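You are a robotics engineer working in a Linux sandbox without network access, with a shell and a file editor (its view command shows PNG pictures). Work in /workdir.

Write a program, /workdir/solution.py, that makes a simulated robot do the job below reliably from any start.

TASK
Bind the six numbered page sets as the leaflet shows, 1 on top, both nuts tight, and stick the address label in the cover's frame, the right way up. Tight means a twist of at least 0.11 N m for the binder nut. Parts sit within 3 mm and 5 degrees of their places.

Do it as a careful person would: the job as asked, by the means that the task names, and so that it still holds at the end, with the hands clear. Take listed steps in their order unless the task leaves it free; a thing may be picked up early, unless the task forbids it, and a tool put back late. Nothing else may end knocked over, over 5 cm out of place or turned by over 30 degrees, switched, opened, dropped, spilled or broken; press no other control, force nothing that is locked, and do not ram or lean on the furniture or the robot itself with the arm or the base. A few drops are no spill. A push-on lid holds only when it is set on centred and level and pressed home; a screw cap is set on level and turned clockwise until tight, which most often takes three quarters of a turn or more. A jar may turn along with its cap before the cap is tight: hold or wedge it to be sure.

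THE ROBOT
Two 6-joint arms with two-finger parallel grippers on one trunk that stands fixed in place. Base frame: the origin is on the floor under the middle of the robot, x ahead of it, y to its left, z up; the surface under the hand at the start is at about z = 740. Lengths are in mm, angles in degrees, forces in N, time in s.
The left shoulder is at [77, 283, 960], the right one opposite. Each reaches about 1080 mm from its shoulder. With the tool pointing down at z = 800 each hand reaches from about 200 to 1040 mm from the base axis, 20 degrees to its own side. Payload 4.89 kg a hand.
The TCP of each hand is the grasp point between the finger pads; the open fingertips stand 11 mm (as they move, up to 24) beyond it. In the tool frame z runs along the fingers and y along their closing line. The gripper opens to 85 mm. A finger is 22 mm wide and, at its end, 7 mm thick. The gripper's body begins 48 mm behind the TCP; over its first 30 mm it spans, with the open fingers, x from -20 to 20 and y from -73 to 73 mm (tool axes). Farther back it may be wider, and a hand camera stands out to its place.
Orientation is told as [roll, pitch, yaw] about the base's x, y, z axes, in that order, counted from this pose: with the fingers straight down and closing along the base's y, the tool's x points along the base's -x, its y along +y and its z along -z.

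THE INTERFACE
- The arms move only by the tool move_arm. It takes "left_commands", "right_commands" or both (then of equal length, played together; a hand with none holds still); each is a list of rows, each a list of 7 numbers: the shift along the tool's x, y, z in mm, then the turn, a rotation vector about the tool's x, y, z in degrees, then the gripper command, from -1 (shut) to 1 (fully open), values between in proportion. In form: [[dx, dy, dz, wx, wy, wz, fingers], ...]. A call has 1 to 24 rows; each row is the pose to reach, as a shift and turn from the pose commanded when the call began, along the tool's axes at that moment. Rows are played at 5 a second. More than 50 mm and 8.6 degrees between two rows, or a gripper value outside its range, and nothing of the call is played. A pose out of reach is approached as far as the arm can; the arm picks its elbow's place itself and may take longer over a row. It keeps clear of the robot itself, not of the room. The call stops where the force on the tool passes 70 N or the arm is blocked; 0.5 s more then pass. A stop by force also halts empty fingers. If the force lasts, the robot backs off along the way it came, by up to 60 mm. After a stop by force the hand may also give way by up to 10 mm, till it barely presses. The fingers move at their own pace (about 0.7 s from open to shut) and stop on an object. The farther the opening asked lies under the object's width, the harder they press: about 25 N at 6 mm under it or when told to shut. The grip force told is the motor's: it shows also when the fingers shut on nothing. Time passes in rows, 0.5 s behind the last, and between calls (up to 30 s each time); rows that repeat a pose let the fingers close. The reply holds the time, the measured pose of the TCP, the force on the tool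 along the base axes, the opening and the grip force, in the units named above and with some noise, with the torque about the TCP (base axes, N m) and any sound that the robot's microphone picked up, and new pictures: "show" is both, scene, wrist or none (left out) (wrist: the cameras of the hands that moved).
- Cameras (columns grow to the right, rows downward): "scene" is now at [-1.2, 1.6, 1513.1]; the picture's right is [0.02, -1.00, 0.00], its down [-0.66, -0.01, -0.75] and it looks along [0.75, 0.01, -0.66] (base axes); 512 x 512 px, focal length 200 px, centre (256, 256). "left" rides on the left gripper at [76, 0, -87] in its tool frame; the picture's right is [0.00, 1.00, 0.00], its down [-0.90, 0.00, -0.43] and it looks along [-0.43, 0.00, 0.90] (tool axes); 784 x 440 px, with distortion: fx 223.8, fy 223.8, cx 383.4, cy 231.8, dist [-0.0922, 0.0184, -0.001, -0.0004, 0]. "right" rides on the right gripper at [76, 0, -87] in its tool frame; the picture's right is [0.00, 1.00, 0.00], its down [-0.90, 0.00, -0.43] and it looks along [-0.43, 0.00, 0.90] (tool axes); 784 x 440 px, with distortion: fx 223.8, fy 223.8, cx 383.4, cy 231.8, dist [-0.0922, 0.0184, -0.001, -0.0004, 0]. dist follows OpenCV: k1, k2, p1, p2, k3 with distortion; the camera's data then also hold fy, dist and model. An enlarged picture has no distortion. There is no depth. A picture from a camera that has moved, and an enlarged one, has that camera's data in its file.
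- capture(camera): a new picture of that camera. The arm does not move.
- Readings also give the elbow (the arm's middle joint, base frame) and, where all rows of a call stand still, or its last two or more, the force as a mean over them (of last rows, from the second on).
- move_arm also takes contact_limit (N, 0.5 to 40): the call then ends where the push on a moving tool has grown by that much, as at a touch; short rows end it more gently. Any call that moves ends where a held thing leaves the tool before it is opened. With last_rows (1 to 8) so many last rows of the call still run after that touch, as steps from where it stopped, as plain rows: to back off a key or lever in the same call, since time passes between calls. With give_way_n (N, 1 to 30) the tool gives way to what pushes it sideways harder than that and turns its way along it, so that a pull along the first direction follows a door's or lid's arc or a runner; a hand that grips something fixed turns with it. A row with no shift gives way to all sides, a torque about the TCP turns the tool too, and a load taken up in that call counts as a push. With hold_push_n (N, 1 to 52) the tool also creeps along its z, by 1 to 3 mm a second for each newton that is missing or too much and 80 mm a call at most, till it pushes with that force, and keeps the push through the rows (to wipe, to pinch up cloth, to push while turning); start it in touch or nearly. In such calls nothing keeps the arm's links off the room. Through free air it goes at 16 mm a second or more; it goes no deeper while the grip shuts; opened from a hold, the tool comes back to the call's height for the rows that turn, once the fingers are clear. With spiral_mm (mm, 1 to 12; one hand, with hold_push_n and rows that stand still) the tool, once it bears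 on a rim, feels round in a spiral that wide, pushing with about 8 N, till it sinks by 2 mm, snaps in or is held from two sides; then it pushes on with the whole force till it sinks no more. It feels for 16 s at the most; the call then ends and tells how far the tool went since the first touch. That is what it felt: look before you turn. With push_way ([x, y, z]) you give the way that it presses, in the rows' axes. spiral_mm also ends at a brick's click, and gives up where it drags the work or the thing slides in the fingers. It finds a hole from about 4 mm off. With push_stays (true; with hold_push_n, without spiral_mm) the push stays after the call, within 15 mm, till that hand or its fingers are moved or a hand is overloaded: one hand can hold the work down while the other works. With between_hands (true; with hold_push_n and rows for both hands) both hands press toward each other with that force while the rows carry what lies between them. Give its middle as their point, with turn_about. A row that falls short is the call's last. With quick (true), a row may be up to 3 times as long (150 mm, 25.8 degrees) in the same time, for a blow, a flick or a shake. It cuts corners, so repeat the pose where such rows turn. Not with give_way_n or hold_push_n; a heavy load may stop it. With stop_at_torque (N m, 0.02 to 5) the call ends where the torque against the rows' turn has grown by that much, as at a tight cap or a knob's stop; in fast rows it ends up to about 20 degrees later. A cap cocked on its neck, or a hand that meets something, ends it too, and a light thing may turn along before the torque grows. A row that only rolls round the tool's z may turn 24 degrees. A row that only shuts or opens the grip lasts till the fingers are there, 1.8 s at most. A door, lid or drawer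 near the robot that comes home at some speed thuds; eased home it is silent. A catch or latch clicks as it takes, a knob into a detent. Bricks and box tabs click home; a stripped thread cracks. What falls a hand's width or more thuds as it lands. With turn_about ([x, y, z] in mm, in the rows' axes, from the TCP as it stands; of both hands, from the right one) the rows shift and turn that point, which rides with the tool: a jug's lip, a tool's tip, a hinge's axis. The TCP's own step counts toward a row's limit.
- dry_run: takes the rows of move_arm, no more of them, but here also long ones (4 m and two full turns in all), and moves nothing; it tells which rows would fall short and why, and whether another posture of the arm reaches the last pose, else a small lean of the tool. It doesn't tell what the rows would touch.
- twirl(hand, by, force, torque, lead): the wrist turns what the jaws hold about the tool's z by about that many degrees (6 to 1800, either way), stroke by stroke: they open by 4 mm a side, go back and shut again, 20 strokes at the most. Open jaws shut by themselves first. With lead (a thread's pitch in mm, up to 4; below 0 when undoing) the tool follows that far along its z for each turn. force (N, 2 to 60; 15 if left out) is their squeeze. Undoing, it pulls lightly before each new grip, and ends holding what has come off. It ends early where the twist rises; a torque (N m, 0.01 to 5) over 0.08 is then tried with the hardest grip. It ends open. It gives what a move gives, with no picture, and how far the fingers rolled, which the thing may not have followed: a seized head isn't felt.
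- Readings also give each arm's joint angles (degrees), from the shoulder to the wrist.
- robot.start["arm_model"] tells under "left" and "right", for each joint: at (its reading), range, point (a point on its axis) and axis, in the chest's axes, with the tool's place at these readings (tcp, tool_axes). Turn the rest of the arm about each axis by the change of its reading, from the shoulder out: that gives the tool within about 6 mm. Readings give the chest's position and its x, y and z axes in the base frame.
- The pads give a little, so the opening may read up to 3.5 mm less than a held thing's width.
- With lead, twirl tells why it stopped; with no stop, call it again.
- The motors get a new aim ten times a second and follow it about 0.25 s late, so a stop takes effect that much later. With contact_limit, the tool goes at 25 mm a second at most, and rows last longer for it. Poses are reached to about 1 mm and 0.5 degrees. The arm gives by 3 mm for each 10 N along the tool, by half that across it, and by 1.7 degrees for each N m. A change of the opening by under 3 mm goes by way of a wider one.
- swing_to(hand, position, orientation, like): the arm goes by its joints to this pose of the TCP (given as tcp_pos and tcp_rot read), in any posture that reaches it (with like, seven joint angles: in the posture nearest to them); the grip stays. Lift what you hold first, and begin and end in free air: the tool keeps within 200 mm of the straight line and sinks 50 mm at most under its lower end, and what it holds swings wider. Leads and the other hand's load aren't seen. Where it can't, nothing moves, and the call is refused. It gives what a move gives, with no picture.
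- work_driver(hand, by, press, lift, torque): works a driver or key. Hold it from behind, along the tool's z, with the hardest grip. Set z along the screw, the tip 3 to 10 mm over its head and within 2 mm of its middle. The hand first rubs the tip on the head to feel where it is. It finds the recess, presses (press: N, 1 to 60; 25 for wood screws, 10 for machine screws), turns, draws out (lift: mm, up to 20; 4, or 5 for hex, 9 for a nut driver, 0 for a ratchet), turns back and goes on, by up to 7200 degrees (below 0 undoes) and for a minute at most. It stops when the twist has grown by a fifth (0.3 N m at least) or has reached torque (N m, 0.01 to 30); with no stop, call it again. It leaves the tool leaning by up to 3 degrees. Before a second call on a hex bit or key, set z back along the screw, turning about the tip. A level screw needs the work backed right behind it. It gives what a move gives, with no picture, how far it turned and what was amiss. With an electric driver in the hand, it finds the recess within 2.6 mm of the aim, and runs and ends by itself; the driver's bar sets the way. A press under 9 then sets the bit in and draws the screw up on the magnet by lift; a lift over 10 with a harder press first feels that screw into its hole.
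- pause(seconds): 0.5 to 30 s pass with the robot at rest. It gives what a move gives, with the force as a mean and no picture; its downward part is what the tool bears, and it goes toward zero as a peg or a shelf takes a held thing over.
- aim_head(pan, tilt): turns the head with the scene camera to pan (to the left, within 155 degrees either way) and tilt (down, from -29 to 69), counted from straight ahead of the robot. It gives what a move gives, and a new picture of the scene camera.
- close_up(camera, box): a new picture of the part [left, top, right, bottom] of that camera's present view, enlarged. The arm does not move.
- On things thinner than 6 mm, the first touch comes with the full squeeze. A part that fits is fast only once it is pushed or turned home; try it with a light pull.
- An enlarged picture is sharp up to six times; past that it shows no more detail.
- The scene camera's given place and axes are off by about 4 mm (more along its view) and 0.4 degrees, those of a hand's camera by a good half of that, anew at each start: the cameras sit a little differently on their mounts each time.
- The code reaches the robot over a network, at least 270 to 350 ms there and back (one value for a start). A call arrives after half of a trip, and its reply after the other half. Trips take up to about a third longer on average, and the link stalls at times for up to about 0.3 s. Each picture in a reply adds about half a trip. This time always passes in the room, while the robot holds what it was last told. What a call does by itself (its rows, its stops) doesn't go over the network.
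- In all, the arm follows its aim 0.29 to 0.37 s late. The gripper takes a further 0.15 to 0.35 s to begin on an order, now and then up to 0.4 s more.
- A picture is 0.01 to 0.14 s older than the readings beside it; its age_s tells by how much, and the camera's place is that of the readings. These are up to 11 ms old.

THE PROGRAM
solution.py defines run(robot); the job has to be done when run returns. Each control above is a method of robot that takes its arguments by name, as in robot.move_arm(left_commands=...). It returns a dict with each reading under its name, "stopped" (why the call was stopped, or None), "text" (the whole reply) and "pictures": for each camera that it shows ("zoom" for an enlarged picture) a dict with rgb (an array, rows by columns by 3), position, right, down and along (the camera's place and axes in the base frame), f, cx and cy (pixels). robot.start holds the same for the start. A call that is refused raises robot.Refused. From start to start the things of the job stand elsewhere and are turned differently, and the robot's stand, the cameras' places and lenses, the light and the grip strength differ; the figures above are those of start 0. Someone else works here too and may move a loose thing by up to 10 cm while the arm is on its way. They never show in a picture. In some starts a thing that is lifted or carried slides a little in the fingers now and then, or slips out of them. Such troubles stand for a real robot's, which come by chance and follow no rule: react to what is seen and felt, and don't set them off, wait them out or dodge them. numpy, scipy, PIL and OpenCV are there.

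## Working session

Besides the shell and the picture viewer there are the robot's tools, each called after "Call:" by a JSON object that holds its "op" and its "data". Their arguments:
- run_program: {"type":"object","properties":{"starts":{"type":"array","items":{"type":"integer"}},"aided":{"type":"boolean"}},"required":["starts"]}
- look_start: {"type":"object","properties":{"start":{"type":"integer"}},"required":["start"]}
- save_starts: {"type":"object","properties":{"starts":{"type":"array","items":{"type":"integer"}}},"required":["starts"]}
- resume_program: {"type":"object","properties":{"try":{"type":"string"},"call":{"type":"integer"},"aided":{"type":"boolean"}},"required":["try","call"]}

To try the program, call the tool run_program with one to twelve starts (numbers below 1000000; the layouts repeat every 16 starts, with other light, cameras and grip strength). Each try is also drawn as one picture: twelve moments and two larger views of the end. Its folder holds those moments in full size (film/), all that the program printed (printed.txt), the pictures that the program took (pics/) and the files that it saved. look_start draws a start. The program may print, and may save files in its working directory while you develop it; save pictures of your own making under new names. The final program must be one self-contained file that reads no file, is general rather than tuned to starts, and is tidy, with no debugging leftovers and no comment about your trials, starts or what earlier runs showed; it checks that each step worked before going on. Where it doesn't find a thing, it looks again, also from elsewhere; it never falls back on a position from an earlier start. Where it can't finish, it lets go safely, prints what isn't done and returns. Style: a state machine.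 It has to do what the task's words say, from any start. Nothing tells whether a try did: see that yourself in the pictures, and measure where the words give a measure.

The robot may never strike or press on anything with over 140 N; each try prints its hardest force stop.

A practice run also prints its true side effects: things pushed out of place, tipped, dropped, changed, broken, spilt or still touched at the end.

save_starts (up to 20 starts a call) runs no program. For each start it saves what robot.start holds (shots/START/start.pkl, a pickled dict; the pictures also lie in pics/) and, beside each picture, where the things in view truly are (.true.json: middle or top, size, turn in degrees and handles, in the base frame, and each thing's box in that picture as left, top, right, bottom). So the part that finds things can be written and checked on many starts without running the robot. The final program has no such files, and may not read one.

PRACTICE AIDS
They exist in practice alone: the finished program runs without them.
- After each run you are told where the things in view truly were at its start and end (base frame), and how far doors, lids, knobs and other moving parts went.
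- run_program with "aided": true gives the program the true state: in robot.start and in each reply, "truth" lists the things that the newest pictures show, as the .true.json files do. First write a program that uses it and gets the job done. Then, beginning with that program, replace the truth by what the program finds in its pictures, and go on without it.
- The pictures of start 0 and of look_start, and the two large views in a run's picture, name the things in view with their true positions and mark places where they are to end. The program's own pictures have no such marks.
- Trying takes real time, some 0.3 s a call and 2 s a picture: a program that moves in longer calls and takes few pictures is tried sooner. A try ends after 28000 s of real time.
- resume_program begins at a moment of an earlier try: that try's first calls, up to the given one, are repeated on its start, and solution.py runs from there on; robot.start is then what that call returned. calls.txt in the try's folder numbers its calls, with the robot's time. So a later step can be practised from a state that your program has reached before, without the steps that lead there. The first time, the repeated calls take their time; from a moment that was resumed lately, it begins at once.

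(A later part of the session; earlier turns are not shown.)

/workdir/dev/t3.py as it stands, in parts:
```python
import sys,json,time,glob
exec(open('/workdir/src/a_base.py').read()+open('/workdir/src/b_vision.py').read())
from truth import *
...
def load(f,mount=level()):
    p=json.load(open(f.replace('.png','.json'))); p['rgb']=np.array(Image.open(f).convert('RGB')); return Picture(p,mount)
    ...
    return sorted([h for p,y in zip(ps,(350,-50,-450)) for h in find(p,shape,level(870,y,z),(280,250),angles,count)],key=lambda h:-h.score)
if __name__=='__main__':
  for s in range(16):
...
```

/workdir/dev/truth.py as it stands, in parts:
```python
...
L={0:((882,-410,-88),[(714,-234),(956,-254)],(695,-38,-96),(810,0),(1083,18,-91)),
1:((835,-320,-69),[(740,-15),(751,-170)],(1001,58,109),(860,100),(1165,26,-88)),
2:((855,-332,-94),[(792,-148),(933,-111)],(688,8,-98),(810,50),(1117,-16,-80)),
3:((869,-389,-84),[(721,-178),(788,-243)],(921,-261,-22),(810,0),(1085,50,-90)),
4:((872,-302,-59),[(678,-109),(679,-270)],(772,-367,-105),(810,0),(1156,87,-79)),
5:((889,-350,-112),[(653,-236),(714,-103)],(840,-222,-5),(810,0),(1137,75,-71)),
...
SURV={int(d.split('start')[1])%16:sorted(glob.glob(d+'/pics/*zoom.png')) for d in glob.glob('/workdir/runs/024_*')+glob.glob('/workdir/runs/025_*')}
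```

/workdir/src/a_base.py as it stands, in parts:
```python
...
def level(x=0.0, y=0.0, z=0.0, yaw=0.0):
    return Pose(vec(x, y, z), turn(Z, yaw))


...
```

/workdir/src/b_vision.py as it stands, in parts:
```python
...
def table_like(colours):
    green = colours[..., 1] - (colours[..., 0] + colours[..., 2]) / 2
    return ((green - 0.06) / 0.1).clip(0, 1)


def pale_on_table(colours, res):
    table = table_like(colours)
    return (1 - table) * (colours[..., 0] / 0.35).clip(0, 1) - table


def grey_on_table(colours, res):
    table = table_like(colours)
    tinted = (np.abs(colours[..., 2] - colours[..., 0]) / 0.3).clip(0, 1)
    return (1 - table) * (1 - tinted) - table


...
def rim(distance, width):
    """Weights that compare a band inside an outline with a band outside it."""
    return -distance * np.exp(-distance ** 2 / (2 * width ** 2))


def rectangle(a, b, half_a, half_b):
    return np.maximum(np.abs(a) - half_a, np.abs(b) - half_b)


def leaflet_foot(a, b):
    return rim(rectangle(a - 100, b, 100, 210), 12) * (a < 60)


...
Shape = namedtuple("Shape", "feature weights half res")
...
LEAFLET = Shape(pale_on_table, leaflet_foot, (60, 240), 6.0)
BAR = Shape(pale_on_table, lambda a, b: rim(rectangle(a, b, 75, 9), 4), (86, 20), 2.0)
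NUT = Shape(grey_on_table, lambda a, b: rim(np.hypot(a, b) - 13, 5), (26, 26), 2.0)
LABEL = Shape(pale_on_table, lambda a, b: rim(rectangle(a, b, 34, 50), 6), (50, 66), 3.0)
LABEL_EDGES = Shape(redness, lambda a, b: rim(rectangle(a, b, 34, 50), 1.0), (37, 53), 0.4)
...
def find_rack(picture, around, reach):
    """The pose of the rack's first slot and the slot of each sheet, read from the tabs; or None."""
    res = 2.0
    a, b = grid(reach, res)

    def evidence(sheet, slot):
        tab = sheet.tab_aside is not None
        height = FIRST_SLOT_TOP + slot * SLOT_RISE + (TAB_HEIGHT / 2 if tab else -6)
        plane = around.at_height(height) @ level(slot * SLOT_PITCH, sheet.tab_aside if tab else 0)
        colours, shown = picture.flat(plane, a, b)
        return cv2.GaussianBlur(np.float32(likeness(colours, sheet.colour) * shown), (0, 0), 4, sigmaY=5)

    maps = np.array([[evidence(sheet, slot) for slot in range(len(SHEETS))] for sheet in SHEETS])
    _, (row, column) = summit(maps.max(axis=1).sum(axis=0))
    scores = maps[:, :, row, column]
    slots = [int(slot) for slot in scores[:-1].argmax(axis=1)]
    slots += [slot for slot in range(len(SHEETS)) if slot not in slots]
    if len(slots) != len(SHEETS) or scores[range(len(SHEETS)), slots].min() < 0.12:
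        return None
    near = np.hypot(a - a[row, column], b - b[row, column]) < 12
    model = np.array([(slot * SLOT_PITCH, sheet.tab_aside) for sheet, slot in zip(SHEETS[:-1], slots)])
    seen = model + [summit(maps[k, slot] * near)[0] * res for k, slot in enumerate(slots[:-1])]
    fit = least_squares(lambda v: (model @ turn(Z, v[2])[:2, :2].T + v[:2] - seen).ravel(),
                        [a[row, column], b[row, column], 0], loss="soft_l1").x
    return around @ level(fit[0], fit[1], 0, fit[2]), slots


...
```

View /workdir/pics/m.png

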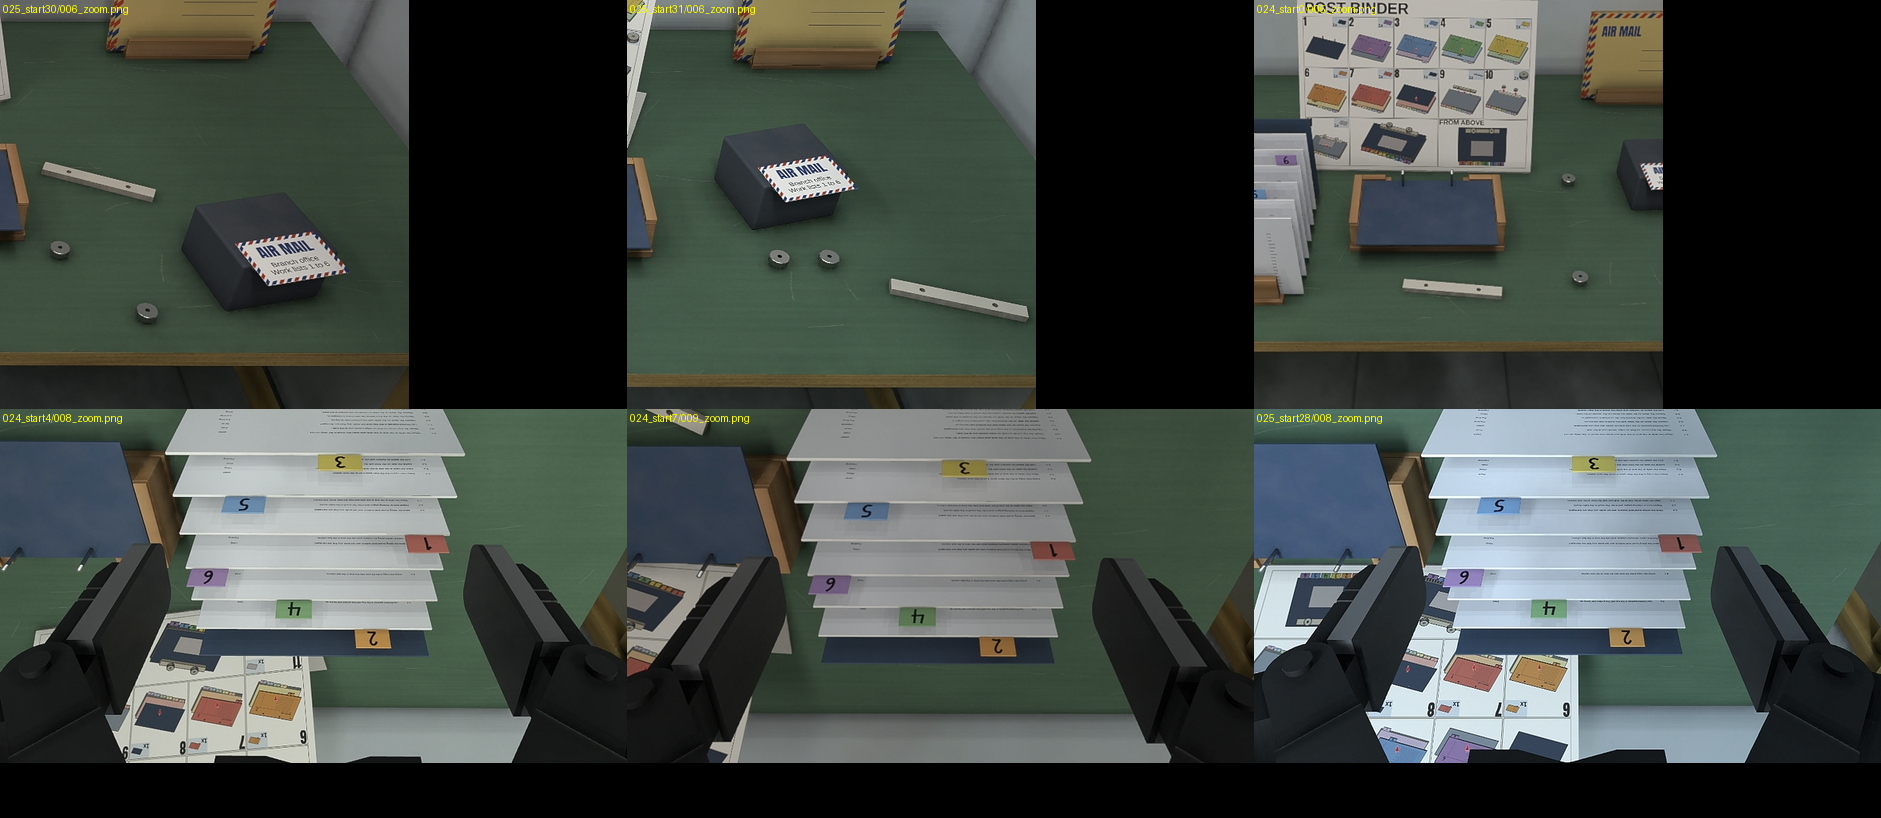

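```bash
cd /workdir/src; python3 - <<'E'
s=open('b_vision.py').read()
s=s.replace('''def pale_on_table(colours, res):
    table = table_like(colours)
    return (1 - table) * (colours[..., 0] / 0.35).clip(0, 1) - table


def grey_on_table(colours, res):
    table = table_like(colours)
    tinted = (np.abs(colours[..., 2] - colours[..., 0]) / 0.3).clip(0, 1)
    return (1 - table) * (1 - tinted) - table
''','''def untinted(colours):
    return ((0.35 - np.abs(colours[..., 2] - colours[..., 0])) / 0.2).clip(0, 1)


def pale_on_table(colours, res):
    table = table_like(colours)
    return (1 - table) * untinted(colours) * (colours[..., 0] / 0.35).clip(0, 1) - table


def grey_on_table(colours, res):
    table = table_like(colours)
    return (1 - table) * untinted(colours) - table


def bright(colours, res):
    return (colours[..., 0] / 0.5 - 0.3).clip(0, 1)
''')
s=s.replace('''def leaflet_foot''','''def island(distance, shore):
    """Weights that compare all of a thing with the ground around it, leaving out its sides."""
    return (distance < 0) - 1.0 * ((distance > shore) & (distance < shore + 10))


def leaflet_foot''')
s=s.replace("rim(rectangle(a, b, 75, 9), 4), (86, 20)","island(rectangle(a, b, 73, 8), 8), (92, 27)")
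s=s.replace("rim(np.hypot(a, b) - 13, 5), (26, 26)","island(np.hypot(a, b) - 11, 7), (29, 29)")
s=s.replace("Shape(pale_on_table, lambda a, b: rim(rectangle(a, b, 34, 50), 6), (50, 66)","Shape(bright, lambda a, b: island(rectangle(a, b, 33, 49), 3), (47, 63)")
s=s.replace("    slots = [int(slot)","    DBG(scores)\n    slots = [int(slot)")
open('b_vision.py','w').write(s)
E
cd ../dev; sed -i 's/^if __name__/DBG=lambda s:None\nif __name__/' t3.py; python3 t3.py | grep -v rack; python3 - <<'E'
import t3
from t3 import *
np.set_printoptions(precision=2)
t3.DBG=lambda s:print(s.max(1),s.argmax(1))
for s in range(0,16,1):
    lab,nuts,bar,B,lf=L[s]; find_rack(load(SURV[s][3]),level(B[0]-118,B[1]+295),(50,50))
E
```

```text
0 B 0.67*1 0.22(810,117) 0.19(810,-93) | lf 1.29*12 0.75(996,293) | bar 1.97*2 1.56(701,-11) 1.11(751,422) | nut 2.00*5 2.00*5 1.98*7 1.98*7 1.60(686,-99) | lab 0.88*5 0.52(929,138) 0.50(930,138) 1.8
1 B 0.66*2 0.39*1 0.19(865,188) | lf 1.82*8 0.75(803,434) | bar 1.31(1086,-118) 1.15(1137,233) 1.15(1083,-50) | nut 1.97*7 1.96*5 1.26(744,485) 1.22(744,298) 1.16(824,-272) | lab 0.80*5 0.55(1034,368) 0.52(998,101) 1.6
2 B 0.68*11 0.24(806,150) 0.20(807,131) | lf 1.78*14 0.80(745,246) | bar 1.98*13 1.58*13 1.13(744,457) | nut 1.97*13 1.95*13 1.62(676,-65) 1.62(693,58) 1.34(685,-670) | lab 0.87*14 0.55(968,299) 0.55(1106,-206) 2.5
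3 B 0.69*3 0.20(809,-90) 0.16(805,161) | lf 1.35*5 0.81(996,284) | bar 1.98*5 1.97*5 1.59*24 | nut 1.99*4 1.98*4 1.97*4 1.58(974,-279) 1.58(975,-280) | lab 0.75*7 0.50(974,263) 0.50(922,131) 2.0
4 B 0.69*9 0.20(800,126) 0.20(801,89) | lf 1.45*22 0.80(1019,282) | bar 1.97*8 1.53*19 1.31(1089,-74) | nut 2.00*8 2.00*8 1.99*7 1.58(779,-310) 1.57(745,-433) | lab 0.89*7 0.68*8 0.61(966,138) 1.3
5 B 0.68*10 0.21(800,-87) 0.20(801,139) | lf 1.51*4 0.95(976,211) | bar 1.95*13 1.94*13 1.60*15 | nut 1.97*8 1.96*9 1.94*9 1.59(891,-219) 1.58(889,-218) | lab 0.84*14 0.53(937,145) 0.53(939,145) 1.3
6 B 0.68*9 0.24(801,161) 0.22(800,-39) | lf 1.30*5 0.92(1044,268) | bar 1.99*12 1.60(827,-170) 1.12(746,475) | nut 1.98*9 1.98*11 1.97*11 1.64(786,-172) 1.63(913,-158) | lab 0.86*16 0.54(948,81) 0.53(956,199) 1.2
7 B 0.70*9 0.23(800,165) 0.22(801,-48) | lf 1.02*11 0.84(742,256) | bar 1.98*6 1.53(685,5) 1.13(739,463) | nut 1.97*5 1.91*4 1.64(663,-23) 1.64(728,81) 1.30(677,-656) | lab 0.84*4 0.56*21 0.55(959,305) 1.3
8 B 0.68*4 0.23(806,162) 0.20(807,-48) | lf 1.46*0 0.79(747,259) | bar 1.98*1 1.94*2 1.57(666,-228) | nut 2.00*1 2.00*2 1.67(640,-199) 1.66(719,-298) 1.66(640,-200) | lab 0.85*1 0.83*1 0.60(1077,-232) 1.8
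9 B 0.68*3 0.20(813,-90) 0.19(812,140) | lf 1.78*11 0.76(751,218) | bar 1.94*6 1.94*5 1.53*23 | nut 1.98*9 1.95*9 1.93*9 1.63(694,-288) 1.62(693,-287) | lab 0.74*7 0.61(968,-71) 0.57(973,260) 2.1
10 B 0.66*17 0.45*16 0.21(792,-295) | lf 1.54*23 1.39*19 | bar 1.28(1050,-439) 1.19(1030,-219) 1.15(1081,-103) | nut 1.95*13 1.93*12 1.31(996,493) 1.30(906,-67) 1.22(680,176) | lab 0.81*14 0.58(953,27) 0.51(974,-318) 2.1
11 B 0.66*8 0.19(871,35) 0.17(678,399) | lf 1.38*15 0.65(808,262) | bar 1.93*13 1.93*10 1.62(974,-273) | nut 1.99*14 1.99*14 1.97*12 1.61(1007,-286) 1.60(885,-241) | lab 0.85*13 0.55(730,174) 0.55(1063,103) 2.9
12 B 0.70*3 0.24(812,162) 0.21(813,143) | lf 0.75(747,375) 0.73*15 | bar 1.96*3 1.60(727,-118) 1.12(751,472) | nut 2.00*6 2.00*6 2.00*6 1.99*6 1.62(686,-116) | lab 0.87*5 0.85*5 0.49(980,317) 1.9
13 B 0.70*13 0.20(805,-105) 0.16(750,212) | lf 1.33*20 0.73(993,272) | bar 1.95*11 1.52*20 1.12(751,404) | nut 2.00*15 1.99*15 1.99*15 1.61(688,-62) 1.61(619,-168) | lab 0.82*13 0.55(930,118) 0.50(971,245) 1.5
14 B 0.69*8 0.19(851,-195) 0.17(669,354) | lf 1.40*13 0.64(788,197) | bar 1.98*10 1.46(921,-366) 1.28(1118,-181) | nut 2.00*5 2.00*5 1.99*5 1.54(905,-396) 1.53(956,-280) | lab 0.84*8 0.55(1022,148) 0.53(719,132) 1.3
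15 B 0.66*11 0.19(819,-189) 0.17(637,364) | lf 1.10*18 0.66(749,204) | bar 1.95*7 1.73(1145,-242) 1.15(1025,-67) | nut 1.99*12 1.98*12 1.59(729,-506) 1.59(691,-626) 1.22(704,293) | lab 0.84*10 0.60(980,-41) 0.58(686,136) 1.4
[0.59 0.53 0.6  0.38 0.6  0.49 0.56] [3 1 4 0 5 2 6]
[0.56 0.52 0.57 0.37 0.58 0.54 0.62] [3 1 4 0 5 2 6]
[0.58 0.52 0.61 0.36 0.63 0.53 0.58] [3 1 4 0 5 2 6]
[0.57 0.53 0.6  0.35 0.6  0.51 0.62] [3 1 4 0 5 2 6]
[0.56 0.64 0.6  0.38 0.57 0.6  0.1 ] [4 2 5 1 6 3 6]
[0.53 0.51 0.58 0.32 0.58 0.45 0.52] [3 1 4 0 5 2 6]
[0.57 0.52 0.58 0.39 0.58 0.52 0.62] [3 1 4 0 5 2 6]
[0.74 0.47 0.69 0.   0.67 0.63 0.7 ] [2 0 3 4 4 1 5]
[0.6  0.53 0.6  0.37 0.65 0.54 0.6 ] [3 1 4 0 5 2 6]
[0.54 0.49 0.57 0.35 0.58 0.48 0.53] [3 1 4 0 5 2 6]
[0.57 0.53 0.6  0.4  0.62 0.52 0.55] [3 1 4 0 5 2 6]
[0.58 0.57 0.63 0.4  0.64 0.64 0.06] [4 2 5 1 6 3 6]
[0.62 0.61 0.59 0.42 0.6  0.58 0.13] [4 2 5 1 6 3 6]
[0.61 0.54 0.61 0.38 0.61 0.53 0.63] [3 1 4 0 5 2 6]
[0.57 0.52 0.58 0.36 0.58 0.5  0.56] [3 1 4 0 5 2 6]
[0.58 0.5  0.55 0.35 0.57 0.51 0.62] [3 1 4 0 5 2 6]
```

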